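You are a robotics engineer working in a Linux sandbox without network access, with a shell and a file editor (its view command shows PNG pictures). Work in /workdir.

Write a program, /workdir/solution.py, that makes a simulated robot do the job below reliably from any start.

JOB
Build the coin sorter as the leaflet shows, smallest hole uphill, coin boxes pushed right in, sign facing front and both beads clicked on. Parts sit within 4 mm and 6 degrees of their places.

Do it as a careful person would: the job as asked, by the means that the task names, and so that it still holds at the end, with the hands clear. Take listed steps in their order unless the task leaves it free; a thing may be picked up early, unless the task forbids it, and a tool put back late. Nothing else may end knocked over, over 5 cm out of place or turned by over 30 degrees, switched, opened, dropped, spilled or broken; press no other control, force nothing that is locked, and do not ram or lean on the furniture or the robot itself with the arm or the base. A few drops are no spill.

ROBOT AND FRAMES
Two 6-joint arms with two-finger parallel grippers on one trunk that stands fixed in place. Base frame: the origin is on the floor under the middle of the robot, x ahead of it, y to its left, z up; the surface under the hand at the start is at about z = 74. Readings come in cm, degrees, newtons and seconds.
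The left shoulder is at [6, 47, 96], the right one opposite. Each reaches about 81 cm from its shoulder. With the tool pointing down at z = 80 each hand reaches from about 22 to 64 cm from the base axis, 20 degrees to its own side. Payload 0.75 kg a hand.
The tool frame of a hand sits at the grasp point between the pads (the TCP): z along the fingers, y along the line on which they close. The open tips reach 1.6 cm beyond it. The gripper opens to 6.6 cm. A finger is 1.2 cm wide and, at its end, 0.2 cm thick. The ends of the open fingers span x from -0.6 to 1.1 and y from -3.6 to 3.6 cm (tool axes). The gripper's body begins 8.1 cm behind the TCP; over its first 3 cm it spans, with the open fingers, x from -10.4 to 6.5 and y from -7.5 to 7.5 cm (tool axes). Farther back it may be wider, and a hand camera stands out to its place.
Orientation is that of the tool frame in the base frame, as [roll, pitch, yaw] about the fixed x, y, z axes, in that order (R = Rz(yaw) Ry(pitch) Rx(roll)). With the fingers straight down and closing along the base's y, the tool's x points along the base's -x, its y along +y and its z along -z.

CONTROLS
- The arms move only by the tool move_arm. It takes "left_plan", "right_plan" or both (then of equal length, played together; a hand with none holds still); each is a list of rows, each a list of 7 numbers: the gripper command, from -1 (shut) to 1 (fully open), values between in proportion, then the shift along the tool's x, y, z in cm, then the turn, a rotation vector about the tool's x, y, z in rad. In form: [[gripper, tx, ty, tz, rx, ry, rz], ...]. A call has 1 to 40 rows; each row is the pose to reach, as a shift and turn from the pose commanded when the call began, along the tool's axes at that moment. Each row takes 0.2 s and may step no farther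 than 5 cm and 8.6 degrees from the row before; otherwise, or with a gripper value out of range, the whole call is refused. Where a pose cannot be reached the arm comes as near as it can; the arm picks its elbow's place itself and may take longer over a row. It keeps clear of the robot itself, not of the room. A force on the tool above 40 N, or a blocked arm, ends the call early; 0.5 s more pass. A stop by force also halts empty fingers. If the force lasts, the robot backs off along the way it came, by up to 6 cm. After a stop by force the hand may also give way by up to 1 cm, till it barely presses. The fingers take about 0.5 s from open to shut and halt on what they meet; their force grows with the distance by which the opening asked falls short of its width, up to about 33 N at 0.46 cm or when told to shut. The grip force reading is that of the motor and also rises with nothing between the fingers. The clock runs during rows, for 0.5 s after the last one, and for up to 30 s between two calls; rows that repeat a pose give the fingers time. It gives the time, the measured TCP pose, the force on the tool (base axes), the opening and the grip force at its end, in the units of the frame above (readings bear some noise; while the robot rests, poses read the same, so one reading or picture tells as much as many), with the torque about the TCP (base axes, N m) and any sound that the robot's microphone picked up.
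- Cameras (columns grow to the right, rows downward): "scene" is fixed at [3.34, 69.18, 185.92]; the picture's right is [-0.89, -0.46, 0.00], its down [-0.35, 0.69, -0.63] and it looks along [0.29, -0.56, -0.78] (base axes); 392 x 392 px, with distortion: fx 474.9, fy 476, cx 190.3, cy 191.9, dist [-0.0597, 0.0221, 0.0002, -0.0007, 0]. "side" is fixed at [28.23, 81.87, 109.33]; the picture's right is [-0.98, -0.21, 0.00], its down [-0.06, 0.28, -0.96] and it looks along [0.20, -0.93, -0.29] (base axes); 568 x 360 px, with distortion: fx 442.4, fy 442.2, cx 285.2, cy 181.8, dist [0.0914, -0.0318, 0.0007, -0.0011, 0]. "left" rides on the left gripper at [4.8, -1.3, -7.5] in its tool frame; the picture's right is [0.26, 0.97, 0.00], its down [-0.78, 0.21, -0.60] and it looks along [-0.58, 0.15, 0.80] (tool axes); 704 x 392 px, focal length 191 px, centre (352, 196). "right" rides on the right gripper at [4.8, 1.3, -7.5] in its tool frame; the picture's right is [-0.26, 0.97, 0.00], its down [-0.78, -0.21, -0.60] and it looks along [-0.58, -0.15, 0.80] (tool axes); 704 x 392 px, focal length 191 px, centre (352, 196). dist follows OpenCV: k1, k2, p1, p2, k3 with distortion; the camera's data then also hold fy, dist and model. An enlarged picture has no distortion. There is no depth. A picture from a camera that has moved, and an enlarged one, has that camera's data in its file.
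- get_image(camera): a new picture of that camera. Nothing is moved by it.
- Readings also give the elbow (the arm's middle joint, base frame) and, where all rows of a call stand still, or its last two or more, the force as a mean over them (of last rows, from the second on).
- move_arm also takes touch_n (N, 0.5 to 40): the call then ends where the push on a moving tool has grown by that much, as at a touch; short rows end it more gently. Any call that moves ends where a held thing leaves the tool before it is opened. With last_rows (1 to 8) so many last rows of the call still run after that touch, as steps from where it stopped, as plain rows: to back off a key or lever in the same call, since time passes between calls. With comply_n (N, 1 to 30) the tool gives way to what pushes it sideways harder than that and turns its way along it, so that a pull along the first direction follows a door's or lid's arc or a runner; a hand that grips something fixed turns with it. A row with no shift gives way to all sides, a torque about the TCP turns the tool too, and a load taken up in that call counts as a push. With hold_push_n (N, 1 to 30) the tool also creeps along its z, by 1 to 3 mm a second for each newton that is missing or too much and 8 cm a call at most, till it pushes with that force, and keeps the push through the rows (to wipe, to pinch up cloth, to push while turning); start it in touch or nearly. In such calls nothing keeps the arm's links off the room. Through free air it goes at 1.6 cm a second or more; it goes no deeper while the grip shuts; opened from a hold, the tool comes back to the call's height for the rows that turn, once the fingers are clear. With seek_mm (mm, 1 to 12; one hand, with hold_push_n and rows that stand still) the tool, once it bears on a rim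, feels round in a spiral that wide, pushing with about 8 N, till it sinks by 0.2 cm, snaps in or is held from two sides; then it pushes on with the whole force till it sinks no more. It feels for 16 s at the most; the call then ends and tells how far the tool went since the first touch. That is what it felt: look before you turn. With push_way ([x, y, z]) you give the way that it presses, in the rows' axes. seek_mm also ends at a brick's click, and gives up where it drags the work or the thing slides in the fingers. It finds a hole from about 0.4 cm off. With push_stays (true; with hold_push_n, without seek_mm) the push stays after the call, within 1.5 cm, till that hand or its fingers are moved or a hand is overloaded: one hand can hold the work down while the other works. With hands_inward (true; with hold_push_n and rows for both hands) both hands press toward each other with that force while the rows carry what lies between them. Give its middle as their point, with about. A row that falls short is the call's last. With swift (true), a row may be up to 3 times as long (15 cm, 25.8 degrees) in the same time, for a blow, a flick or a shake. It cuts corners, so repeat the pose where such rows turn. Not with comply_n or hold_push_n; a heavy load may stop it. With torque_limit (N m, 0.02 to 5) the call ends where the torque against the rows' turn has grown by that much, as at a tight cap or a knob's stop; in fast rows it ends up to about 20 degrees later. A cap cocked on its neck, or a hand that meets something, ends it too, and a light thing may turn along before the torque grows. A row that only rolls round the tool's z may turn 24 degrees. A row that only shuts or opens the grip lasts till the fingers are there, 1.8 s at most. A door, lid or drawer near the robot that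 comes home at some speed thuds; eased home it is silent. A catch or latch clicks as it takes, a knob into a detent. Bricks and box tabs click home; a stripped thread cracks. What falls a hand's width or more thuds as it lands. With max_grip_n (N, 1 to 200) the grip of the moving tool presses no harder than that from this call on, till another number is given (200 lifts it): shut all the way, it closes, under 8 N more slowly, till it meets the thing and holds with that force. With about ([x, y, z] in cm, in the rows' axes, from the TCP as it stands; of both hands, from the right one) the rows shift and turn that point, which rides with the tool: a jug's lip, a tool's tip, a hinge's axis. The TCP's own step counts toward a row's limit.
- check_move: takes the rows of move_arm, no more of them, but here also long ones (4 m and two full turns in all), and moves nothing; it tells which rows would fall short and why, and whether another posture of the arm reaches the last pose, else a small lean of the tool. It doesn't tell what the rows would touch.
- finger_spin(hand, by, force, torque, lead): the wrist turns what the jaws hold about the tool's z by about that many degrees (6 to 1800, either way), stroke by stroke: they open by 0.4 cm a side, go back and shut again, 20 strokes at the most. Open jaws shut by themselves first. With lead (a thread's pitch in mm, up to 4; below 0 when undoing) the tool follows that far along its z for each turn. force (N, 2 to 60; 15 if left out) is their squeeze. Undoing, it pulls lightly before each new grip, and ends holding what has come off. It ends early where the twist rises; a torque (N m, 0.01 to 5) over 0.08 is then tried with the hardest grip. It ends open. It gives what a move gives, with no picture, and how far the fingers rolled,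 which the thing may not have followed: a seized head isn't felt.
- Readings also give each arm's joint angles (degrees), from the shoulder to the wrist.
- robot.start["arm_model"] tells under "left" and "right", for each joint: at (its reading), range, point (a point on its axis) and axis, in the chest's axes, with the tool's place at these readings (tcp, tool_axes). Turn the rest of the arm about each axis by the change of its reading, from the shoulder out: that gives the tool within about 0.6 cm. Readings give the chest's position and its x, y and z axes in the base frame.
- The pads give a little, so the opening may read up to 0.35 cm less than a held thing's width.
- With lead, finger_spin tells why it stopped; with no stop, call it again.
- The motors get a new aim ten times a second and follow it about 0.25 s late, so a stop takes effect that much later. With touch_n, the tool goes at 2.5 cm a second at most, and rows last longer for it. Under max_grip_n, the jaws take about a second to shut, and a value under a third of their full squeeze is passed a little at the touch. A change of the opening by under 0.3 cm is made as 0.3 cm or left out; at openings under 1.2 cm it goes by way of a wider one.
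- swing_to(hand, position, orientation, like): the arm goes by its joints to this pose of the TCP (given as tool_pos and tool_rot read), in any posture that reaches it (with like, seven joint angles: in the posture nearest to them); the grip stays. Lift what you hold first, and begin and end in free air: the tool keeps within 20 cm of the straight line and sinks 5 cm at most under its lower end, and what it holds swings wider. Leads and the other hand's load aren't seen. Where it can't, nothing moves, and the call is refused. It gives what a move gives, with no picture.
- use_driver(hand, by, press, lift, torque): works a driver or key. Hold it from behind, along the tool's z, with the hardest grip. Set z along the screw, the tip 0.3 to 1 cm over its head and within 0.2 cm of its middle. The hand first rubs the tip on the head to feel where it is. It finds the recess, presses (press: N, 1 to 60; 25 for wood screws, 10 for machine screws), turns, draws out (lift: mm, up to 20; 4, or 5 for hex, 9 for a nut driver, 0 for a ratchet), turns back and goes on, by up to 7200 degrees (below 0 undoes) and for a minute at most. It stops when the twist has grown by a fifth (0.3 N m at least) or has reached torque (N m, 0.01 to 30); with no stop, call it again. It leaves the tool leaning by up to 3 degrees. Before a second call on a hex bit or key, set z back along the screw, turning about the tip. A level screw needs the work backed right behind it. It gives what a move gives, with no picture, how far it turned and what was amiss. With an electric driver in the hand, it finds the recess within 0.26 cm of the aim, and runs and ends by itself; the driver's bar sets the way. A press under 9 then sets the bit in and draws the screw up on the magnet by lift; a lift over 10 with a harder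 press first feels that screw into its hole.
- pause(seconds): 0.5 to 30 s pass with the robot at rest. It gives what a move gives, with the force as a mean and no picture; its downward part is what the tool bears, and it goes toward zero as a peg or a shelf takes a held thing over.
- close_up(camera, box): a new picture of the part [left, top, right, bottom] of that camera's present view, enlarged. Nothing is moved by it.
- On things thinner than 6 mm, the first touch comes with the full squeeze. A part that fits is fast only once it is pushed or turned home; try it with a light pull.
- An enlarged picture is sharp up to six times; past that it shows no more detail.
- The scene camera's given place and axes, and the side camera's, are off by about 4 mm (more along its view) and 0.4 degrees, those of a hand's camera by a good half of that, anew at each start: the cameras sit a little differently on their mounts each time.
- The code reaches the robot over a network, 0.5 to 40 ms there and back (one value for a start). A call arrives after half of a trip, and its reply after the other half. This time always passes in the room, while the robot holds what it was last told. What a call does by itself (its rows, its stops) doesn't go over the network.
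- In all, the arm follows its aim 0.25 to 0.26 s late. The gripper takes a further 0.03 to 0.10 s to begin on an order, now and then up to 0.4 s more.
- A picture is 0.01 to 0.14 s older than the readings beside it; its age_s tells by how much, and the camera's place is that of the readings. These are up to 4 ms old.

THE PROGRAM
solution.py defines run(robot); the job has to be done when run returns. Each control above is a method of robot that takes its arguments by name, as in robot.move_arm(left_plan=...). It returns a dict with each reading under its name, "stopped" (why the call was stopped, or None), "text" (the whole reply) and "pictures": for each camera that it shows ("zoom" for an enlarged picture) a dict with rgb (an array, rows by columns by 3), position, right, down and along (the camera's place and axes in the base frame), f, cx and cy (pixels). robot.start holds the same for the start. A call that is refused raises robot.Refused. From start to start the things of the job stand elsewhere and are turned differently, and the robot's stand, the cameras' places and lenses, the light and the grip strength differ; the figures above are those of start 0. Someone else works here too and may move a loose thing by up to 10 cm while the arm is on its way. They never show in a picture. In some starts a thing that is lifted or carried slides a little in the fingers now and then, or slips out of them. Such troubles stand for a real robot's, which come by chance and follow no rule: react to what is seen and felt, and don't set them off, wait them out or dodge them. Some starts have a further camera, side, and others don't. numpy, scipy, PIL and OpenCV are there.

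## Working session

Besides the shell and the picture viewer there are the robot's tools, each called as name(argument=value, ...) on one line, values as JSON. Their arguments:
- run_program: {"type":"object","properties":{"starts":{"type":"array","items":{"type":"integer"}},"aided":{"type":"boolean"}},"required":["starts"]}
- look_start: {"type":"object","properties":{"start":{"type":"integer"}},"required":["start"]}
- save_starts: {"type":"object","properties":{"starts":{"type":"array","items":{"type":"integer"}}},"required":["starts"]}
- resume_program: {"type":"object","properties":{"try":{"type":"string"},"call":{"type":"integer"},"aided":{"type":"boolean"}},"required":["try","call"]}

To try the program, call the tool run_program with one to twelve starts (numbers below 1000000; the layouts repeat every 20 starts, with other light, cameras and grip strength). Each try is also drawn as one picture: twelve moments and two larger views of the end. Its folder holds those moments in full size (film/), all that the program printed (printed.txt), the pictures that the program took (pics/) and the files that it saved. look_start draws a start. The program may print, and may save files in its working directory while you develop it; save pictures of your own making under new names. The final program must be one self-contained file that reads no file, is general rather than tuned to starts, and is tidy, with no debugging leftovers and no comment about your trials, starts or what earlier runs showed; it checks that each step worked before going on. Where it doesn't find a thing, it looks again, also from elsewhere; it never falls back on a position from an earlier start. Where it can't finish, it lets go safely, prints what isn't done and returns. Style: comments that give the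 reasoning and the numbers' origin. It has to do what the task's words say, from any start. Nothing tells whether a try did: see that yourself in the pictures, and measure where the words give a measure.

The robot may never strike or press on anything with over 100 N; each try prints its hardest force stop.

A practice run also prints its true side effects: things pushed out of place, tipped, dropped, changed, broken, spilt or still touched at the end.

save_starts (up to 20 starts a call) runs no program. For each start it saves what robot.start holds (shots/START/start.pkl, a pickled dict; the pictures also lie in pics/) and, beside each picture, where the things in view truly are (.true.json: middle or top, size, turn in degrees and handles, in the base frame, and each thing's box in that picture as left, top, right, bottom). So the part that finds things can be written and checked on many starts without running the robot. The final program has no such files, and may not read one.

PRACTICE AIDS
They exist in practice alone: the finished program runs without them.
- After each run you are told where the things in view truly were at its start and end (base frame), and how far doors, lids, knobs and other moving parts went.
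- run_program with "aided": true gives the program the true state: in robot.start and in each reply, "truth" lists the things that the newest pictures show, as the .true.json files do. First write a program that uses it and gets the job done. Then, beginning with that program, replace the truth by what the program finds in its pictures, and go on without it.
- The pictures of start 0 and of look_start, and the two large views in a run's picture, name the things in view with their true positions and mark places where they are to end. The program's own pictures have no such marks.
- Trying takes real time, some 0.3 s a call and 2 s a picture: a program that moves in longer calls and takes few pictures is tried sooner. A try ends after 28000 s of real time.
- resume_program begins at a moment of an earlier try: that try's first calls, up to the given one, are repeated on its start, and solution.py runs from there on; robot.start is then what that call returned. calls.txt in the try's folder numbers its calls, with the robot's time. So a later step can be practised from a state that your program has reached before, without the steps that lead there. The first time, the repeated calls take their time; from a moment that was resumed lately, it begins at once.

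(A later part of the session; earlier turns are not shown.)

```bash
cd /workdir && ls runs/050_start1 runs/050_start29; cat runs/050_start1/printed.txt; cat runs/050_start29/printed.txt; sed -n 60,120p dev/lib.py; cat dev/s.py; cat exp/e10*
```

```text
runs/050_start1:
calls.txt
film
film.png
fit000.pkl
fit001.pkl
fit002.pkl
fit003.pkl
fit004.pkl
fit005.pkl
fit006.pkl
fit007.pkl
fit008.pkl
fit009.pkl
fit010.pkl
fit011.pkl
fit012.pkl
fit014.pkl
fit016.pkl
fit017.pkl
fit019.pkl
fit021.pkl
fit023.pkl
fit024.pkl
fit026.pkl
fit028.pkl
fit029.pkl
fit032.pkl
fit034.pkl
fit036.pkl
fit038.pkl
fit039.pkl
fit041.pkl
fit043.pkl
fit046.pkl
fit049.pkl
fit050.pkl
fit054.pkl
fit056.pkl
fit058.pkl
fit060.pkl
fit061.pkl
fit063.pkl
fit065.pkl
fit066.pkl
fit069.pkl
fit071.pkl
fit073.pkl
fit075.pkl
fit076.pkl
fit078.pkl
fit080.pkl
fit081.pkl
fit084.pkl
fit086.pkl
fit088.pkl
fit090.pkl
fit091.pkl
fit093.pkl
fit095.pkl
fit096.pkl
fit099.pkl
fit101.pkl
fit103.pkl
fit105.pkl
fit106.pkl
fit108.pkl
fit110.pkl
fit111.pkl
fit114.pkl
fit116.pkl
fit118.pkl
fit120.pkl
fit121.pkl
fit123.pkl
fit125.pkl
fit126.pkl
fit129.pkl
fit131.pkl
fit133.pkl
fit135.pkl
fit136.pkl
fit138.pkl
fit140.pkl
fit143.pkl
fit146.pkl
fit147.pkl
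fit151.pkl
fit153.pkl
fit155.pkl
fit157.pkl
fit158.pkl
fit160.pkl
fit162.pkl
fit163.pkl
fit166.pkl
fit167.pkl
fit169.pkl
fit171.pkl
fit173.pkl
fit174.pkl
fit176.pkl
fit178.pkl
fit179.pkl
fit182.pkl
fit184.pkl
fit186.pkl
fit188.pkl
fit189.pkl
fit191.pkl
fit193.pkl
fit194.pkl
fit197.pkl
fit199.pkl
fit201.pkl
fit203.pkl
fit204.pkl
fit206.pkl
fit208.pkl
fit209.pkl
fit212.pkl
fit214.pkl
fit216.pkl
fit218.pkl
fit219.pkl
fit221.pkl
fit223.pkl
fit224.pkl
fit227.pkl
fit229.pkl
fit231.pkl
fit233.pkl
fit234.pkl
fit236.pkl
fit238.pkl
fit239.pkl
fit242.pkl
fit244.pkl
fit246.pkl
fit248.pkl
fit249.pkl
fit251.pkl
fit253.pkl
fit254.pkl
fit257.pkl
fit259.pkl
fit261.pkl
fit263.pkl
fit264.pkl
fit266.pkl
fit268.pkl
fit269.pkl
fit272.pkl
fit274.pkl
fit276.pkl
fit278.pkl
fit279.pkl
fit281.pkl
fit283.pkl
fit285.pkl
fit287.pkl
fit289.pkl
fit291.pkl
fit292.pkl
fit295.pkl
fit297.pkl
fit299.pkl
fit301.pkl
fit302.pkl
fit304.pkl
fit306.pkl
fit308.pkl
fit310.pkl
fit312.pkl
fit314.pkl
fit315.pkl
fit318.pkl
fit320.pkl
fit322.pkl
fit324.pkl
fit325.pkl
fit327.pkl
fit329.pkl
fit331.pkl
fit333.pkl
fit335.pkl
fit337.pkl
fit338.pkl
fit341.pkl
fit343.pkl
fit345.pkl
fit347.pkl
fit348.pkl
fit350.pkl
fit352.pkl
fit354.pkl
fit356.pkl
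fit358.pkl
fit360.pkl
fit361.pkl
fit364.pkl
fit366.pkl
fit368.pkl
fit370.pkl
fit371.pkl
fit373.pkl
fit375.pkl
fit377.pkl
fit379.pkl
fit381.pkl
fit383.pkl
fit384.pkl
fit387.pkl
fit389.pkl
fit391.pkl
fit393.pkl
fit394.pkl
fit396.pkl
fit398.pkl
fit400.pkl
fit402.pkl
fit404.pkl
fit406.pkl
fit407.pkl
fit410.pkl
fit412.pkl
fit414.pkl
fit417.pkl
fit418.pkl
fit421.pkl
fit424.pkl
fit425.pkl
fit429.pkl
fit431.pkl
fit433.pkl
fit436.pkl
fit437.pkl
fit440.pkl
fit443.pkl
fit446.pkl
fit447.pkl
fit451.pkl
fit454.pkl
fit455.pkl
fit456.pkl
fit457.pkl
fit458.pkl
fit459.pkl
fit460.pkl
fit461.pkl
fit462.pkl
fit463.pkl
fit464.pkl
fit467.pkl
fit468.pkl
fit469.pkl
fit470.pkl
fit471.pkl
fit472.pkl
fit473.pkl
fit474.pkl
fit475.pkl
fit476.pkl
fit477.pkl
fit480.pkl
fit481.pkl
fit482.pkl
fit483.pkl
fit484.pkl
fit485.pkl
fit486.pkl
fit487.pkl
fit488.pkl
fit489.pkl
fit490.pkl
fit493.pkl
fit494.pkl
fit495.pkl
fit496.pkl
fit497.pkl
fit498.pkl
fit499.pkl
fit500.pkl
fit501.pkl
fit502.pkl
fit503.pkl
fit506.pkl
fit507.pkl
fit508.pkl
fit509.pkl
fit510.pkl
fit511.pkl
fit512.pkl
fit513.pkl
fit514.pkl
fit515.pkl
fit516.pkl
fit519.pkl
log.txt
moves.txt
o000_0.jpg
o001_0.jpg
o002_0.jpg
o003_0.jpg
o004_0.jpg
o005_0.jpg
o006_0.jpg
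o007_0.jpg
o008_0.jpg
o009_0.jpg
o010_0.jpg
o011_0.jpg
o012_0.jpg
o013_0.jpg
o014_0.jpg
o015_0.jpg
o016_0.jpg
o017_0.jpg
o018_0.jpg
o019_0.jpg
o020_0.jpg
o021_0.jpg
o022_0.jpg
o023_0.jpg
o023_1.jpg
o024_0.jpg
o024_1.jpg
o025_0.jpg
o026_0.jpg
o026_1.jpg
o027_0.jpg
o028_0.jpg
o028_1.jpg
o029_0.jpg
o029_1.jpg
o030_0.jpg
o031_0.jpg
o032_0.jpg
o032_1.jpg
o033_0.jpg
o034_0.jpg
o035_0.jpg
o036_0.jpg
o037_0.jpg
o038_0.jpg
o038_1.jpg
o039_0.jpg
o039_1.jpg
o040_0.jpg
o041_0.jpg
o041_1.jpg
o042_0.jpg
o043_0.jpg
o043_1.jpg
o044_0.jpg
o045_0.jpg
o046_0.jpg
o046_1.jpg
o046_2.jpg
o046_3.jpg
o047_0.jpg
o048_0.jpg
o049_0.jpg
o049_1.jpg
o049_2.jpg
o050_0.jpg
o050_1.jpg
o050_2.jpg
o050_3.jpg
o051_0.jpg
o052_0.jpg
o053_0.jpg
o054_0.jpg
o054_1.jpg
o054_2.jpg
o055_0.jpg
o056_0.jpg
o057_0.jpg
o058_0.jpg
o059_0.jpg
o060_0.jpg
o060_1.jpg
o061_0.jpg
o061_1.jpg
o062_0.jpg
o063_0.jpg
o063_1.jpg
o064_0.jpg
o065_0.jpg
o065_1.jpg
o066_0.jpg
o066_1.jpg
o067_0.jpg
o068_0.jpg
o069_0.jpg
o069_1.jpg
o070_0.jpg
o071_0.jpg
o072_0.jpg
o073_0.jpg
o074_0.jpg
o075_0.jpg
o075_1.jpg
o076_0.jpg
o076_1.jpg
o077_0.jpg
o078_0.jpg
o078_1.jpg
o079_0.jpg
o080_0.jpg
o080_1.jpg
o081_0.jpg
o081_1.jpg
o082_0.jpg
o083_0.jpg
o084_0.jpg
o084_1.jpg
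o085_0.jpg
o086_0.jpg
o087_0.jpg
o088_0.jpg
o089_0.jpg
o090_0.jpg
o090_1.jpg
o091_0.jpg
o091_1.jpg
o092_0.jpg
o093_0.jpg
o093_1.jpg
o094_0.jpg
o095_0.jpg
o095_1.jpg
o096_0.jpg
o096_1.jpg
o097_0.jpg
o098_0.jpg
o099_0.jpg
o099_1.jpg
o100_0.jpg
o101_0.jpg
o102_0.jpg
o103_0.jpg
o104_0.jpg
o105_0.jpg
o105_1.jpg
o106_0.jpg
o106_1.jpg
o107_0.jpg
o108_0.jpg
o108_1.jpg
o109_0.jpg
o110_0.jpg
o110_1.jpg
o111_0.jpg
o111_1.jpg
o112_0.jpg
o113_0.jpg
o114_0.jpg
o114_1.jpg
o115_0.jpg
o116_0.jpg
o117_0.jpg
o118_0.jpg
o119_0.jpg
o120_0.jpg
o120_1.jpg
o121_0.jpg
o121_1.jpg
o122_0.jpg
o123_0.jpg
o123_1.jpg
o124_0.jpg
o125_0.jpg
o125_1.jpg
o126_0.jpg
o126_1.jpg
o127_0.jpg
o128_0.jpg
o129_0.jpg
o129_1.jpg
o130_0.jpg
o131_0.jpg
o132_0.jpg
o133_0.jpg
o134_0.jpg
o135_0.jpg
o135_1.jpg
o136_0.jpg
o136_1.jpg
o137_0.jpg
o138_0.jpg
o138_1.jpg
o139_0.jpg
o140_0.jpg
o140_1.jpg
o141_0.jpg
o142_0.jpg
o143_0.jpg
o143_1.jpg
o143_2.jpg
o143_3.jpg
o144_0.jpg
o145_0.jpg
o146_0.jpg
o146_1.jpg
o146_2.jpg
o147_0.jpg
o147_1.jpg
o147_2.jpg
o147_3.jpg
o148_0.jpg
o149_0.jpg
o150_0.jpg
o151_0.jpg
o151_1.jpg
o151_2.jpg
o152_0.jpg
o153_0.jpg
o154_0.jpg
o155_0.jpg
o156_0.jpg
o157_0.jpg
o157_1.jpg
o158_0.jpg
o158_1.jpg
o159_0.jpg
o160_0.jpg
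o160_1.jpg
o161_0.jpg
o162_0.jpg
o162_1.jpg
o163_0.jpg
o163_1.jpg
o164_0.jpg
o165_0.jpg
o166_0.jpg
o166_1.jpg
o167_0.jpg
o167_1.jpg
o168_0.jpg
o169_0.jpg
o170_0.jpg
o171_0.jpg
o172_0.jpg
o173_0.jpg
o173_1.jpg
o174_0.jpg
o174_1.jpg
o175_0.jpg
o176_0.jpg
o176_1.jpg
o177_0.jpg
o178_0.jpg
o178_1.jpg
o179_0.jpg
o179_1.jpg
o180_0.jpg
o181_0.jpg
o182_0.jpg
o182_1.jpg
o183_0.jpg
o184_0.jpg
o185_0.jpg
o186_0.jpg
o187_0.jpg
o188_0.jpg
o188_1.jpg
o189_0.jpg
o189_1.jpg
o190_0.jpg
o191_0.jpg
o191_1.jpg
o192_0.jpg
o193_0.jpg
o193_1.jpg
o194_0.jpg
o194_1.jpg
o195_0.jpg
o196_0.jpg
o197_0.jpg
o197_1.jpg
o198_0.jpg
o199_0.jpg
o200_0.jpg
o201_0.jpg
o202_0.jpg
o203_0.jpg
o203_1.jpg
o204_0.jpg
o204_1.jpg
o205_0.jpg
o206_0.jpg
o206_1.jpg
o207_0.jpg
o208_0.jpg
o208_1.jpg
o209_0.jpg
o209_1.jpg
o210_0.jpg
o211_0.jpg
o212_0.jpg
o212_1.jpg
o213_0.jpg
o214_0.jpg
o215_0.jpg
o216_0.jpg
o217_0.jpg
o218_0.jpg
o218_1.jpg
o219_0.jpg
o219_1.jpg
o220_0.jpg
o221_0.jpg
o221_1.jpg
o222_0.jpg
o223_0.jpg
o223_1.jpg
o224_0.jpg
o224_1.jpg
o225_0.jpg
o226_0.jpg
o227_0.jpg
o227_1.jpg
o228_0.jpg
o229_0.jpg
o230_0.jpg
o231_0.jpg
o232_0.jpg
o233_0.jpg
o233_1.jpg
o234_0.jpg
o234_1.jpg
o235_0.jpg
o236_0.jpg
o236_1.jpg
o237_0.jpg
o238_0.jpg
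o238_1.jpg
o239_0.jpg
o239_1.jpg
o240_0.jpg
o241_0.jpg
o242_0.jpg
o242_1.jpg
o243_0.jpg
o244_0.jpg
o245_0.jpg
o246_0.jpg
o247_0.jpg
o248_0.jpg
o248_1.jpg
o249_0.jpg
o249_1.jpg
o250_0.jpg
o251_0.jpg
o251_1.jpg
o252_0.jpg
o253_0.jpg
o253_1.jpg
o254_0.jpg
o254_1.jpg
o255_0.jpg
o256_0.jpg
o257_0.jpg
o257_1.jpg
o258_0.jpg
o259_0.jpg
o260_0.jpg
o261_0.jpg
o262_0.jpg
o263_0.jpg
o263_1.jpg
o264_0.jpg
o264_1.jpg
o265_0.jpg
o266_0.jpg
o266_1.jpg
o267_0.jpg
o268_0.jpg
o268_1.jpg
o269_0.jpg
o269_1.jpg
o270_0.jpg
o271_0.jpg
o272_0.jpg
o272_1.jpg
o273_0.jpg
o274_0.jpg
o275_0.jpg
o276_0.jpg
o277_0.jpg
o278_0.jpg
o278_1.jpg
o279_0.jpg
o279_1.jpg
o280_0.jpg
o281_0.jpg
o281_1.jpg
o282_0.jpg
o283_0.jpg
o283_1.jpg
o284_0.jpg
o285_0.jpg
o285_1.jpg
o286_0.jpg
o287_0.jpg
o287_1.jpg
o288_0.jpg
o289_0.jpg
o289_1.jpg
o290_0.jpg
o291_0.jpg
o291_1.jpg
o292_0.jpg
o292_1.jpg
o293_0.jpg
o294_0.jpg
o295_0.jpg
o295_1.jpg
o296_0.jpg
o297_0.jpg
o298_0.jpg
o299_0.jpg
o300_0.jpg
o301_0.jpg
o301_1.jpg
o302_0.jpg
o302_1.jpg
o303_0.jpg
o304_0.jpg
o304_1.jpg
o305_0.jpg
o306_0.jpg
o306_1.jpg
o307_0.jpg
o308_0.jpg
o308_1.jpg
o309_0.jpg
o310_0.jpg
o310_1.jpg
o311_0.jpg
o312_0.jpg
o312_1.jpg
o313_0.jpg
o314_0.jpg
o314_1.jpg
o315_0.jpg
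o315_1.jpg
o316_0.jpg
o317_0.jpg
o318_0.jpg
o318_1.jpg
o319_0.jpg
o320_0.jpg
o321_0.jpg
o322_0.jpg
o323_0.jpg
o324_0.jpg
o324_1.jpg
o325_0.jpg
o325_1.jpg
o326_0.jpg
o327_0.jpg
o327_1.jpg
o328_0.jpg
o329_0.jpg
o329_1.jpg
o330_0.jpg
o331_0.jpg
o331_1.jpg
o332_0.jpg
o333_0.jpg
o333_1.jpg
o334_0.jpg
o335_0.jpg
o335_1.jpg
o336_0.jpg
o337_0.jpg
o337_1.jpg
o338_0.jpg
o338_1.jpg
o339_0.jpg
o340_0.jpg
o341_0.jpg
o341_1.jpg
o342_0.jpg
o343_0.jpg
o344_0.jpg
o345_0.jpg
o346_0.jpg
o347_0.jpg
o347_1.jpg
o348_0.jpg
o348_1.jpg
o349_0.jpg
o350_0.jpg
o350_1.jpg
o351_0.jpg
o352_0.jpg
o352_1.jpg
o353_0.jpg
o354_0.jpg
o354_1.jpg
o355_0.jpg
o356_0.jpg
o356_1.jpg
o357_0.jpg
o358_0.jpg
o358_1.jpg
o359_0.jpg
o360_0.jpg
o360_1.jpg
o361_0.jpg
o361_1.jpg
o362_0.jpg
o363_0.jpg
o364_0.jpg
o364_1.jpg
o365_0.jpg
o366_0.jpg
o367_0.jpg
o368_0.jpg
o369_0.jpg
o370_0.jpg
o370_1.jpg
o371_0.jpg
o371_1.jpg
o372_0.jpg
o373_0.jpg
o373_1.jpg
o374_0.jpg
o375_0.jpg
o375_1.jpg
o376_0.jpg
o377_0.jpg
o377_1.jpg
o378_0.jpg
o379_0.jpg
o379_1.jpg
o380_0.jpg
o381_0.jpg
o381_1.jpg
o382_0.jpg
o383_0.jpg
o383_1.jpg
o384_0.jpg
o384_1.jpg
o385_0.jpg
o386_0.jpg
o387_0.jpg
o387_1.jpg
o388_0.jpg
o389_0.jpg
o390_0.jpg
o391_0.jpg
o392_0.jpg
o393_0.jpg
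o393_1.jpg
o394_0.jpg
o394_1.jpg
o395_0.jpg
o396_0.jpg
o396_1.jpg
o397_0.jpg
o398_0.jpg
o398_1.jpg
o399_0.jpg
o400_0.jpg
o400_1.jpg
o401_0.jpg
o402_0.jpg
o402_1.jpg
o403_0.jpg
o404_0.jpg
o404_1.jpg
o405_0.jpg
o406_0.jpg
o406_1.jpg
o407_0.jpg
o407_1.jpg
o408_0.jpg
o409_0.jpg
o410_0.jpg
o410_1.jpg
o411_0.jpg
o412_0.jpg
o413_0.jpg
o414_0.jpg
o415_0.jpg
o416_0.jpg
o417_0.jpg
o417_1.jpg
o417_2.jpg
o417_3.jpg
o417_4.jpg
o418_0.jpg
o418_1.jpg
o418_2.jpg
o418_3.jpg
o418_4.jpg
o418_5.jpg
o418_6.jpg
o419_0.jpg
o420_0.jpg
o421_0.jpg
o421_1.jpg
o421_2.jpg
o421_3.jpg
o421_4.jpg
o421_5.jpg
o421_6.jpg
o422_0.jpg
o423_0.jpg
o424_0.jpg
o424_1.jpg
o424_2.jpg
o424_3.jpg
o424_4.jpg
o425_0.jpg
o425_1.jpg
o425_2.jpg
o425_3.jpg
o425_4.jpg
o425_5.jpg
o425_6.jpg
o426_0.jpg
o427_0.jpg
o428_0.jpg
o429_0.jpg
o429_1.jpg
o429_2.jpg
o429_3.jpg
o429_4.jpg
o430_0.jpg
o431_0.jpg
o432_0.jpg
o433_0.jpg
o434_0.jpg
o435_0.jpg
o436_0.jpg
o436_1.jpg
o436_2.jpg
o436_3.jpg
o436_4.jpg
o437_0.jpg
o437_1.jpg
o437_2.jpg
o437_3.jpg
o437_4.jpg
o437_5.jpg
o437_6.jpg
o438_0.jpg
o439_0.jpg
o440_0.jpg
o440_1.jpg
o440_2.jpg
o440_3.jpg
o440_4.jpg
o440_5.jpg
o440_6.jpg
o441_0.jpg
o442_0.jpg
o443_0.jpg
o443_1.jpg
o443_2.jpg
o443_3.jpg
o443_4.jpg
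o443_5.jpg
o443_6.jpg
o444_0.jpg
o445_0.jpg
o446_0.jpg
o446_1.jpg
o446_2.jpg
o446_3.jpg
o446_4.jpg
o447_0.jpg
o447_1.jpg
o447_2.jpg
o447_3.jpg
o447_4.jpg
o447_5.jpg
o447_6.jpg
o448_0.jpg
o449_0.jpg
o450_0.jpg
o451_0.jpg
o451_1.jpg
o451_2.jpg
o451_3.jpg
o451_4.jpg
o452_0.jpg
o453_0.jpg
o454_0.jpg
o455_0.jpg
o456_0.jpg
o457_0.jpg
o458_0.jpg
o459_0.jpg
o460_0.jpg
o461_0.jpg
o462_0.jpg
o463_0.jpg
o464_0.jpg
o465_0.jpg
o466_0.jpg
o467_0.jpg
o468_0.jpg
o469_0.jpg
o470_0.jpg
o471_0.jpg
o472_0.jpg
o473_0.jpg
o474_0.jpg
o475_0.jpg
o476_0.jpg
o477_0.jpg
o478_0.jpg
o479_0.jpg
o480_0.jpg
o481_0.jpg
o482_0.jpg
o483_0.jpg
o484_0.jpg
o485_0.jpg
o486_0.jpg
o487_0.jpg
o488_0.jpg
o489_0.jpg
o490_0.jpg
o491_0.jpg
o492_0.jpg
o493_0.jpg
o494_0.jpg
o495_0.jpg
o496_0.jpg
o497_0.jpg
o498_0.jpg
o499_0.jpg
o500_0.jpg
o501_0.jpg
o502_0.jpg
o503_0.jpg
o504_0.jpg
o505_0.jpg
o506_0.jpg
o507_0.jpg
o508_0.jpg
o509_0.jpg
o510_0.jpg
o511_0.jpg
o512_0.jpg
o513_0.jpg
o514_0.jpg
o515_0.jpg
o516_0.jpg
o517_0.jpg
o518_0.jpg
o519_0.jpg
pics
printed.txt
solution.py
start.json
state0034.json
state0052.json
state0092.json
state0173.json
state0213.json
state0260.json
state0306.json
state0345.json
state0381.json
state0441.json
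state0477.json
state0519.json
state0561.json
state0598.json
state0640.json
state0678.json
state0716.json
state0753.json
state0806.json
state0862.json
state0919.json
state0974.json
state1030.json
state1081.json
state1148.json
state1226.json

runs/050_start29:
calls.txt
film
film.png
fit000.pkl
fit001.pkl
fit002.pkl
fit004.pkl
fit005.pkl
fit006.pkl
fit007.pkl
fit008.pkl
fit009.pkl
fit010.pkl
fit011.pkl
fit012.pkl
fit013.pkl
fit014.pkl
fit015.pkl
fit017.pkl
fit019.pkl
fit021.pkl
fit023.pkl
fit025.pkl
fit026.pkl
fit028.pkl
fit030.pkl
fit032.pkl
fit033.pkl
fit035.pkl
fit038.pkl
fit041.pkl
fit042.pkl
fit046.pkl
fit048.pkl
fit050.pkl
fit052.pkl
fit053.pkl
fit055.pkl
fit058.pkl
fit061.pkl
fit062.pkl
fit066.pkl
fit068.pkl
fit070.pkl
fit072.pkl
fit073.pkl
fit075.pkl
fit077.pkl
fit078.pkl
fit081.pkl
fit083.pkl
fit085.pkl
fit087.pkl
fit088.pkl
fit090.pkl
fit093.pkl
fit096.pkl
fit097.pkl
fit101.pkl
fit103.pkl
fit105.pkl
fit107.pkl
fit108.pkl
fit110.pkl
fit112.pkl
fit113.pkl
fit116.pkl
fit118.pkl
fit121.pkl
fit122.pkl
fit123.pkl
fit124.pkl
fit125.pkl
fit126.pkl
fit127.pkl
fit128.pkl
fit129.pkl
fit131.pkl
fit133.pkl
fit135.pkl
fit136.pkl
fit138.pkl
fit139.pkl
fit141.pkl
fit143.pkl
fit144.pkl
fit147.pkl
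fit149.pkl
fit151.pkl
fit153.pkl
fit154.pkl
fit156.pkl
fit159.pkl
fit162.pkl
fit165.pkl
fit166.pkl
fit170.pkl
fit172.pkl
fit174.pkl
fit176.pkl
fit177.pkl
fit179.pkl
fit181.pkl
fit182.pkl
fit185.pkl
fit187.pkl
fit189.pkl
fit191.pkl
fit192.pkl
fit194.pkl
fit196.pkl
fit197.pkl
fit200.pkl
fit202.pkl
fit204.pkl
fit206.pkl
fit207.pkl
fit209.pkl
fit211.pkl
fit212.pkl
fit215.pkl
fit217.pkl
fit219.pkl
fit221.pkl
fit222.pkl
fit224.pkl
fit225.pkl
fit227.pkl
fit229.pkl
fit230.pkl
fit233.pkl
fit235.pkl
fit237.pkl
fit239.pkl
fit240.pkl
fit242.pkl
fit244.pkl
fit245.pkl
fit248.pkl
fit250.pkl
fit252.pkl
fit254.pkl
fit255.pkl
fit257.pkl
fit259.pkl
fit260.pkl
fit263.pkl
fit265.pkl
fit267.pkl
fit269.pkl
fit270.pkl
fit272.pkl
fit274.pkl
fit275.pkl
fit278.pkl
fit280.pkl
fit282.pkl
fit284.pkl
fit285.pkl
fit287.pkl
fit289.pkl
fit290.pkl
fit293.pkl
fit295.pkl
fit297.pkl
fit299.pkl
fit300.pkl
fit302.pkl
fit303.pkl
fit305.pkl
fit307.pkl
fit308.pkl
fit311.pkl
fit313.pkl
fit315.pkl
fit317.pkl
fit318.pkl
fit320.pkl
fit321.pkl
fit323.pkl
fit325.pkl
fit327.pkl
fit329.pkl
fit331.pkl
fit333.pkl
fit334.pkl
fit337.pkl
fit339.pkl
fit341.pkl
fit343.pkl
fit344.pkl
fit346.pkl
fit348.pkl
fit349.pkl
fit352.pkl
fit354.pkl
fit356.pkl
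fit358.pkl
fit359.pkl
fit361.pkl
fit363.pkl
fit365.pkl
fit367.pkl
fit369.pkl
fit371.pkl
fit372.pkl
fit375.pkl
fit377.pkl
fit379.pkl
fit381.pkl
fit382.pkl
fit384.pkl
fit386.pkl
fit387.pkl
fit390.pkl
fit392.pkl
fit394.pkl
fit396.pkl
fit397.pkl
fit399.pkl
fit401.pkl
fit403.pkl
fit405.pkl
fit407.pkl
fit409.pkl
fit410.pkl
fit413.pkl
fit415.pkl
fit417.pkl
fit419.pkl
fit420.pkl
fit422.pkl
fit424.pkl
fit425.pkl
fit428.pkl
fit430.pkl
fit432.pkl
fit434.pkl
fit435.pkl
fit437.pkl
fit439.pkl
fit441.pkl
fit443.pkl
fit445.pkl
fit447.pkl
fit448.pkl
fit451.pkl
fit452.pkl
fit454.pkl
fit456.pkl
fit459.pkl
fit460.pkl
fit463.pkl
fit466.pkl
fit467.pkl
fit470.pkl
fit473.pkl
fit474.pkl
fit477.pkl
fit480.pkl
fit481.pkl
fit485.pkl
fit487.pkl
fit489.pkl
fit492.pkl
fit493.pkl
< truncated lines 1358-2398 >
...569_0.jpg
o570_0.jpg
o571_0.jpg
o571_1.jpg
o571_2.jpg
o571_3.jpg
o571_4.jpg
o571_5.jpg
o571_6.jpg
o571_7.jpg
o571_8.jpg
o571_9.jpg
o572_0.jpg
o573_0.jpg
o574_0.jpg
o574_1.jpg
o574_2.jpg
o574_3.jpg
o574_4.jpg
o574_5.jpg
o574_6.jpg
o574_7.jpg
o574_8.jpg
o574_9.jpg
o575_0.jpg
o576_0.jpg
o577_0.jpg
o577_1.jpg
o577_2.jpg
o577_3.jpg
o577_4.jpg
o577_5.jpg
o577_6.jpg
o578_0.jpg
o578_1.jpg
o578_2.jpg
o578_3.jpg
o578_4.jpg
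o578_5.jpg
o578_6.jpg
o578_7.jpg
o578_8.jpg
o578_9.jpg
o579_0.jpg
o580_0.jpg
o581_0.jpg
o582_0.jpg
o582_1.jpg
o582_2.jpg
o582_3.jpg
o582_4.jpg
o582_5.jpg
o582_6.jpg
o583_0.jpg
o584_0.jpg
o585_0.jpg
o586_0.jpg
o587_0.jpg
o588_0.jpg
o589_0.jpg
o590_0.jpg
o591_0.jpg
o592_0.jpg
o593_0.jpg
o594_0.jpg
o595_0.jpg
o596_0.jpg
o597_0.jpg
o598_0.jpg
o599_0.jpg
o600_0.jpg
o601_0.jpg
o602_0.jpg
o603_0.jpg
o604_0.jpg
o605_0.jpg
o606_0.jpg
o606_1.jpg
o606_2.jpg
o606_3.jpg
o606_4.jpg
o607_0.jpg
o607_1.jpg
o607_2.jpg
o607_3.jpg
o607_4.jpg
o607_5.jpg
o607_6.jpg
o608_0.jpg
o609_0.jpg
o610_0.jpg
o610_1.jpg
o610_2.jpg
o610_3.jpg
o610_4.jpg
o610_5.jpg
o610_6.jpg
o611_0.jpg
o612_0.jpg
o613_0.jpg
o613_1.jpg
o613_2.jpg
o613_3.jpg
o613_4.jpg
o614_0.jpg
o614_1.jpg
o614_2.jpg
o614_3.jpg
o614_4.jpg
o614_5.jpg
o614_6.jpg
o615_0.jpg
o616_0.jpg
o617_0.jpg
o618_0.jpg
o618_1.jpg
o618_2.jpg
o618_3.jpg
o618_4.jpg
o619_0.jpg
o620_0.jpg
o621_0.jpg
o622_0.jpg
o623_0.jpg
o624_0.jpg
o625_0.jpg
o626_0.jpg
o627_0.jpg
o628_0.jpg
o629_0.jpg
o630_0.jpg
o631_0.jpg
o632_0.jpg
o632_1.jpg
o632_2.jpg
o632_3.jpg
o632_4.jpg
o633_0.jpg
o633_1.jpg
o633_2.jpg
o633_3.jpg
o633_4.jpg
o633_5.jpg
o633_6.jpg
o634_0.jpg
o635_0.jpg
o636_0.jpg
o636_1.jpg
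o636_2.jpg
o636_3.jpg
o636_4.jpg
o636_5.jpg
o636_6.jpg
o637_0.jpg
o638_0.jpg
o639_0.jpg
o639_1.jpg
o639_2.jpg
o639_3.jpg
o639_4.jpg
o639_5.jpg
o639_6.jpg
o640_0.jpg
o641_0.jpg
o642_0.jpg
o642_1.jpg
o642_2.jpg
o642_3.jpg
o642_4.jpg
o642_5.jpg
o642_6.jpg
o643_0.jpg
o644_0.jpg
o645_0.jpg
o645_1.jpg
o645_2.jpg
o645_3.jpg
o645_4.jpg
o645_5.jpg
o645_6.jpg
o646_0.jpg
o647_0.jpg
o648_0.jpg
o648_1.jpg
o648_2.jpg
o648_3.jpg
o648_4.jpg
o648_5.jpg
o648_6.jpg
o649_0.jpg
o650_0.jpg
o651_0.jpg
o651_1.jpg
o651_2.jpg
o651_3.jpg
o651_4.jpg
o651_5.jpg
o651_6.jpg
o652_0.jpg
o653_0.jpg
o654_0.jpg
o654_1.jpg
o654_2.jpg
o654_3.jpg
o654_4.jpg
o654_5.jpg
o654_6.jpg
o655_0.jpg
o656_0.jpg
o657_0.jpg
o657_1.jpg
o657_2.jpg
o657_3.jpg
o657_4.jpg
o657_5.jpg
o657_6.jpg
o658_0.jpg
o659_0.jpg
o660_0.jpg
o660_1.jpg
o660_2.jpg
o660_3.jpg
o660_4.jpg
o660_5.jpg
o660_6.jpg
o661_0.jpg
o662_0.jpg
o663_0.jpg
o663_1.jpg
o663_2.jpg
o663_3.jpg
o663_4.jpg
o663_5.jpg
o663_6.jpg
o664_0.jpg
o665_0.jpg
o666_0.jpg
o667_0.jpg
o667_1.jpg
o667_2.jpg
o667_3.jpg
o667_4.jpg
o668_0.jpg
o668_1.jpg
o668_2.jpg
o668_3.jpg
o668_4.jpg
o668_5.jpg
o668_6.jpg
o669_0.jpg
o670_0.jpg
o671_0.jpg
o671_1.jpg
o671_2.jpg
o671_3.jpg
o671_4.jpg
o671_5.jpg
o671_6.jpg
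o672_0.jpg
o673_0.jpg
o674_0.jpg
o674_1.jpg
o674_2.jpg
o674_3.jpg
o674_4.jpg
o674_5.jpg
o674_6.jpg
o675_0.jpg
o676_0.jpg
o677_0.jpg
o677_1.jpg
o677_2.jpg
o677_3.jpg
o677_4.jpg
o677_5.jpg
o677_6.jpg
o678_0.jpg
o679_0.jpg
o680_0.jpg
o680_1.jpg
o680_2.jpg
o680_3.jpg
o680_4.jpg
o680_5.jpg
o680_6.jpg
o681_0.jpg
o682_0.jpg
o683_0.jpg
o683_1.jpg
o683_2.jpg
o683_3.jpg
o683_4.jpg
o683_5.jpg
o683_6.jpg
o684_0.jpg
o685_0.jpg
o686_0.jpg
o686_1.jpg
o686_2.jpg
o686_3.jpg
o686_4.jpg
o686_5.jpg
o686_6.jpg
o687_0.jpg
o688_0.jpg
o689_0.jpg
o689_1.jpg
o689_2.jpg
o689_3.jpg
o689_4.jpg
o689_5.jpg
o689_6.jpg
o690_0.jpg
o691_0.jpg
o692_0.jpg
o692_1.jpg
o692_2.jpg
o692_3.jpg
o692_4.jpg
o692_5.jpg
o692_6.jpg
o693_0.jpg
o694_0.jpg
o695_0.jpg
o695_1.jpg
o695_2.jpg
o695_3.jpg
o695_4.jpg
o695_5.jpg
o695_6.jpg
o696_0.jpg
o697_0.jpg
o698_0.jpg
o698_1.jpg
o698_2.jpg
o698_3.jpg
o698_4.jpg
o698_5.jpg
o698_6.jpg
o699_0.jpg
o700_0.jpg
o701_0.jpg
o702_0.jpg
o702_1.jpg
o702_2.jpg
o702_3.jpg
o702_4.jpg
o703_0.jpg
o703_1.jpg
o703_2.jpg
o703_3.jpg
o703_4.jpg
o703_5.jpg
o703_6.jpg
o704_0.jpg
o705_0.jpg
o706_0.jpg
o706_1.jpg
o706_2.jpg
o706_3.jpg
o706_4.jpg
o706_5.jpg
o706_6.jpg
o707_0.jpg
o708_0.jpg
o709_0.jpg
o709_1.jpg
o709_2.jpg
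o709_3.jpg
o709_4.jpg
o709_5.jpg
o709_6.jpg
o710_0.jpg
o711_0.jpg
o712_0.jpg
o712_1.jpg
o712_2.jpg
o712_3.jpg
o712_4.jpg
o712_5.jpg
o712_6.jpg
o713_0.jpg
o714_0.jpg
o715_0.jpg
o715_1.jpg
o715_2.jpg
o715_3.jpg
o715_4.jpg
o715_5.jpg
o715_6.jpg
o716_0.jpg
o717_0.jpg
o718_0.jpg
o718_1.jpg
o718_2.jpg
o718_3.jpg
o718_4.jpg
o718_5.jpg
o718_6.jpg
o719_0.jpg
o720_0.jpg
o721_0.jpg
o721_1.jpg
o721_2.jpg
o721_3.jpg
o721_4.jpg
o721_5.jpg
o721_6.jpg
o722_0.jpg
o723_0.jpg
o724_0.jpg
o724_1.jpg
o724_2.jpg
o724_3.jpg
o724_4.jpg
o724_5.jpg
o724_6.jpg
o725_0.jpg
o726_0.jpg
o727_0.jpg
o727_1.jpg
o727_2.jpg
o727_3.jpg
o727_4.jpg
o727_5.jpg
o727_6.jpg
o728_0.jpg
o729_0.jpg
o730_0.jpg
o730_1.jpg
o730_2.jpg
o730_3.jpg
o730_4.jpg
o730_5.jpg
o730_6.jpg
o731_0.jpg
o732_0.jpg
o733_0.jpg
o733_1.jpg
o733_2.jpg
o733_3.jpg
o733_4.jpg
o733_5.jpg
o733_6.jpg
o734_0.jpg
o735_0.jpg
o736_0.jpg
o737_0.jpg
o737_1.jpg
o737_2.jpg
o737_3.jpg
o737_4.jpg
o738_0.jpg
o738_1.jpg
o738_2.jpg
o738_3.jpg
o738_4.jpg
o738_5.jpg
o738_6.jpg
o739_0.jpg
o740_0.jpg
o741_0.jpg
o741_1.jpg
o741_2.jpg
o741_3.jpg
o741_4.jpg
o741_5.jpg
o741_6.jpg
o742_0.jpg
o743_0.jpg
o744_0.jpg
o744_1.jpg
o744_2.jpg
o744_3.jpg
o744_4.jpg
o744_5.jpg
o744_6.jpg
o745_0.jpg
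o746_0.jpg
o747_0.jpg
o747_1.jpg
o747_2.jpg
o747_3.jpg
o747_4.jpg
o747_5.jpg
o747_6.jpg
o748_0.jpg
o749_0.jpg
o750_0.jpg
o750_1.jpg
o750_2.jpg
o750_3.jpg
o750_4.jpg
o750_5.jpg
o750_6.jpg
o751_0.jpg
o752_0.jpg
o753_0.jpg
o753_1.jpg
o753_2.jpg
o753_3.jpg
o753_4.jpg
o753_5.jpg
o753_6.jpg
o754_0.jpg
o755_0.jpg
o756_0.jpg
o756_1.jpg
o756_2.jpg
o756_3.jpg
o756_4.jpg
o756_5.jpg
o756_6.jpg
o757_0.jpg
o758_0.jpg
o759_0.jpg
o759_1.jpg
o759_2.jpg
o759_3.jpg
o759_4.jpg
o759_5.jpg
o759_6.jpg
o760_0.jpg
o761_0.jpg
o762_0.jpg
o762_1.jpg
o762_2.jpg
o762_3.jpg
o762_4.jpg
o762_5.jpg
o762_6.jpg
o763_0.jpg
o764_0.jpg
o765_0.jpg
o765_1.jpg
o765_2.jpg
o765_3.jpg
o765_4.jpg
o765_5.jpg
o765_6.jpg
o766_0.jpg
o767_0.jpg
o768_0.jpg
o768_1.jpg
o768_2.jpg
o768_3.jpg
o768_4.jpg
o768_5.jpg
o768_6.jpg
o769_0.jpg
o770_0.jpg
o771_0.jpg
o772_0.jpg
o772_1.jpg
o772_2.jpg
o772_3.jpg
o772_4.jpg
o773_0.jpg
o773_1.jpg
o773_2.jpg
o773_3.jpg
o773_4.jpg
o773_5.jpg
o773_6.jpg
o774_0.jpg
o775_0.jpg
o776_0.jpg
o776_1.jpg
o776_2.jpg
o776_3.jpg
o776_4.jpg
o776_5.jpg
o776_6.jpg
o777_0.jpg
o778_0.jpg
o779_0.jpg
o779_1.jpg
o779_2.jpg
o779_3.jpg
o779_4.jpg
o779_5.jpg
o779_6.jpg
o780_0.jpg
o781_0.jpg
o782_0.jpg
o782_1.jpg
o782_2.jpg
o782_3.jpg
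o782_4.jpg
o782_5.jpg
o782_6.jpg
o783_0.jpg
o784_0.jpg
o785_0.jpg
o785_1.jpg
o785_2.jpg
o785_3.jpg
o785_4.jpg
o785_5.jpg
o785_6.jpg
o786_0.jpg
o787_0.jpg
o788_0.jpg
o788_1.jpg
o788_2.jpg
o788_3.jpg
o788_4.jpg
o788_5.jpg
o788_6.jpg
o789_0.jpg
o790_0.jpg
o791_0.jpg
o791_1.jpg
o791_2.jpg
o791_3.jpg
o791_4.jpg
o791_5.jpg
o791_6.jpg
o792_0.jpg
o793_0.jpg
o794_0.jpg
o794_1.jpg
o794_2.jpg
o794_3.jpg
o794_4.jpg
o794_5.jpg
o794_6.jpg
o795_0.jpg
o796_0.jpg
o797_0.jpg
o797_1.jpg
o797_2.jpg
o797_3.jpg
o797_4.jpg
o797_5.jpg
o797_6.jpg
o798_0.jpg
o799_0.jpg
o800_0.jpg
o800_1.jpg
o800_2.jpg
o800_3.jpg
o800_4.jpg
o800_5.jpg
o800_6.jpg
o801_0.jpg
o802_0.jpg
o803_0.jpg
o803_1.jpg
o803_2.jpg
o803_3.jpg
o803_4.jpg
o803_5.jpg
o803_6.jpg
o804_0.jpg
o805_0.jpg
o806_0.jpg
o806_1.jpg
o806_2.jpg
o806_3.jpg
o806_4.jpg
o807_0.jpg
o807_1.jpg
o807_2.jpg
o807_3.jpg
o807_4.jpg
o807_5.jpg
o807_6.jpg
o808_0.jpg
pics
printed.txt
solution.py
start.json
state0048.json
state0065.json
state0128.json
state0188.json
state0232.json
state0305.json
state0345.json
state0410.json
state0493.json
state0542.json
state0582.json
state0616.json
state0655.json
state0696.json
state0734.json
state0769.json
state0804.json
state0851.json
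state0908.json
state0950.json
state1006.json
state1043.json
state1099.json
state1137.json
state1190.json
state1330.json
state1390.json
state1541.json
state1642.json
SETUP hand aside rib 5
SETUP hand aside rib 3
SETUP green box left yaw -90 width 2.3
SETUP slot block left yaw 0 width 4.4
SETUP wrong belief sign
Mishap: the sign is not where it was.
Mishap: the sign is not where it was.
Mishap: the sign is not where it was.
Mishap: the sign is not where it was.
Mishap: the sign is not where it was.
Mishap: the sign is not where it was.
TROUBLE the sign could not be brought to its place
Not done: sign, right bead, left bead.
SETUP hand aside rib 5
SETUP hand aside rib 3
Mishap: the rib 3 is not where it was.
SETUP green box left yaw 90 width 2.3
SETUP slot block left yaw 0 width 4.4
SETUP wrong belief sign
Mishap: the sign is not where it was.
Mishap: the right tray is not where it was.
Mishap: the right tray is not where it was.
SETUP wrong belief right bead
Mishap: the right bead is not where it was.
Mishap: the left tray is not where it was.
SETUP wrong belief left bead
Mishap: the left bead is not where it was.
Mishap: the left bead does not go in.
Mishap: the left bead does not go in.
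Mishap: the left bead does not go in.
Mishap: the left bead does not go in.
Mishap: the left bead does not go in.
TROUBLE the left bead could not be brought to its place
Not done: left bead.
            for iv,k,e,pl,q in groups:
                v=views[iv]; w=pts(frs,k,e); a=np.sum(v.pixel_of(w)*e.normal,1); J=np.zeros((len(a),N))
                for j in range(6):
                    d=np.zeros(6); d[j]=1e-4
                    J[:,6*iv+j]=(np.sum(v.project(apply(inv(v.camera.world()@from_twist(d)),w))*e.normal,1)-a)/1e-4
                for j in range(len(names)): J[:,6*len(views)+j]=(np.sum(v.pixel_of(pts(alt[j],k,e))*e.normal,1)-a)/1e-3
                gaps=pl-a[:,None]; b=q*np.exp(-.5*(gaps/width)**2); sh=b/(b.sum(1,keepdims=True)+.15); wt=e.weight/(4*width**2)
                H+=J.T@(J*(wt*sh.sum(1))[:,None]); g+=J.T@(wt*np.sum(sh*gaps,1))
            C=inv(H); x=C@g
            for iv,v in enumerate(views): v.camera.local=v.camera.local@from_twist(x[6*iv:6*iv+6])
            for j,n in enumerate(names): P[n]+=x[6*len(views)+j]
    if verbose: print(' '.join('%s=%.3f(%.3f)'%(n,P[n],np.sqrt(C[6*len(views)+j,6*len(views)+j])) for j,n in enumerate(names)))
    return build(P)
def dbg(*a): print(*a)
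def tw(t): return np.array2string(np.array(t)*[1,1,1,1/DEG,1/DEG,1/DEG],precision=2,suppress_small=True,max_line_width=200).replace('  ',' ')
_KEYS={}
def pic_by_key(d,key):
    if d not in _KEYS:
        kf=d+'/keys.json'
        try: _KEYS[d]=json.load(open(kf))
        except Exception:
            _KEYS[d]={str(int(cv2.imread(f)[::7,::7].astype(int).sum())):f for f in glob.glob(d+'/pics/*.png')}; json.dump(_KEYS[d],open(kf,'w'))
    return _KEYS[d][str(key)]
def load_fit(run,n):
    """views of a saved fit, each with .drawn/.counted frames in world poses (frames shared by name)"""
    d=sorted(glob.glob('/workdir/runs/%s*'%run))[0]; rec=pickle.load(open(d+'/fit%03d.pkl'%n,'rb'))
    L,R,B=Frame('left tray',shape=left_tray_shape()),Frame('right tray',shape=right_tray_shape()),Frame('board',shape=board_shape())
    shapes={f.name:f.shape for f in [L,R,B]+kit(L,R,B,Top('top',B))}; shapes.update({'left hand':hand_shape(-1.3),'right hand':hand_shape(1.3),'link':plain_block((-3.5,3.5),(-3.5,3.5),(-3,33))})
    fs=[finger_shape(-1),finger_shape(1)]; F={}; views=[]
    for key,cam,drawn,counted in rec['views']:
        v=load(pic_by_key(d,key)); v.read=v.camera.local.copy(); v.camera.local=cam; v.drawn=[]; k=0
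        for name,T in drawn:
            if name=='finger': v.drawn.append(Frame(name,None,T,fs[k%2])); k+=1
            elif name=='link': v.drawn.append(Frame(name,None,T,shapes[name]))
            else: v.drawn.append(F.setdefault(name,Frame(name,None,T,shapes[name])))
        v.counted=[F[c] for c in counted if c in F]; views.append(v)
    return rec['what'],views,F

def yaw_of(T): return np.arctan2(T[1, 0], T[0, 0]) / DEG
def dbg(*a): pass
import sys,glob,re,numpy as np
# s.py RUN...: one line per try: legs with number of attempts, big in-hand moves, doubtful bearings, sounds, troubles
for pat in sys.argv[1:]:
  for d in sorted(glob.glob('/workdir/runs/%s*'%pat)):
    try: L=open(d+'/log.txt').read().split('\n')
    except Exception: continue
    out=[]; cur=None; last=''
    for l in L:
        if l.startswith('=='):
            w=l.split(); k=w.index('lean') if 'lean' in w else 3; cur=[''.join(x[:3] for x in w[1:k-1])+w[k-1][0].upper(),0,[]]; out.append(cur)
        elif cur is None: cur=['start',0,[]]; out.append(cur)
        if l.startswith('settled'): cur[1]+=1
        m=re.search(r'#(\d+) search.*pads\[([^\]]*)\]',l)
        if m:
            v=np.array(m.group(2).split(),float)
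            if np.hypot(v[0],v[2])>.5 or abs(v[4])>3: cur[2].append('slide#%s(%.1f,%.1f,%.0f)'%(m.group(1),v[0],v[2],v[4]))
        if 'doubtful' in l: cur[2].append('dbt'+l.split()[0])
        if 'TEXT' in l and 'snap' not in l: cur[2].append(l.strip()[5:90])
        if l.startswith(('TROUBLE','Mishap')): cur[2].append('!!'+l[8:100])
        if l.startswith(('The coin','Not done')): cur[2].append(l[:40])
        if l.startswith('-- check'): last=l[14:]
    print(d.split('/')[-1],'['+last+']',' '.join(c[0]+('x%d'%c[1] if c[1]>1 else '')+(str(c[2]).replace("'",'').replace('"','') if c[2] else '') for c in out if c[1]>1 or c[2] or c is out[-1]))
def put(S,part,hows,local):
    here=replace(part.spot,local=part.local); plans=S.plans(part,hows,here,replace(part.packed,local=local))
    if not plans: return print('SETUP no plan for',part.name)
    left=[plans[0]]; print('SETUP',part.name,plans[0].arm.name,'yaw',plans[0].how.yaw,'width',plans[0].how.width)
    S.bring(part,lambda p:left.pop() if left else None)
def run(robot):
    S,resumed=begin(Worker,robot); P={p.name:p for p in S.parts}
    bring,travel=S.bring,S.travel
    wrong={'sign':(3.2,0.8),'left bead':(3,1.5),'right bead':(3,-1)}; aside={'rib 5':-1.6,'rib 3':1.6}; now=[None]
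    def bring2(part,leg):
        if part.name in wrong and leg==S.next_leg:
            part.lay(replace(part.spot,local=shift(*wrong.pop(part.name))@part.local)); print('SETUP wrong belief',part.name)
        now[0]=part.name; return bring(part,leg)
    def travel2(arm,goal,may_ask=True):
        if now[0] in aside and arm.grip<0.5 and not arm.held and norm(goal[:3,3]-P[now[0]].world()[:3,3])<14:
            goal=shift(y=aside.pop(now[0]))@goal; print('SETUP hand aside',now[0])
        return travel(arm,goal,may_ask)
    S.bring,S.travel=bring2,travel2
    try:
        try:
            S.survey(); checkpoint(S); S.prepare(); checkpoint(S)
            g,b=P['green box'],P['slot block']
            for p in S.parts[:6]: S.bring(p,S.next_leg)
            put(S,g,g.hows[3:],shift(2.3,-10.9,FLOOR))
            put(S,b,[replace(b.hows[1],points=b.hows[1].points[1:])],shift(-9.9,3.6,FLOOR)@turn('z',90))
            if UPTO>1: S.assemble()
            else: [S.bring(p,S.next_leg) for p in S.parts[1:2]]
        except Trouble as e: print('TROUBLE',e)
        S.finish()
    except Exception:
        import traceback; t=traceback.format_exc(); dbg(t); print('TROUBLE crash',t.strip().split('\n')[-1])
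```

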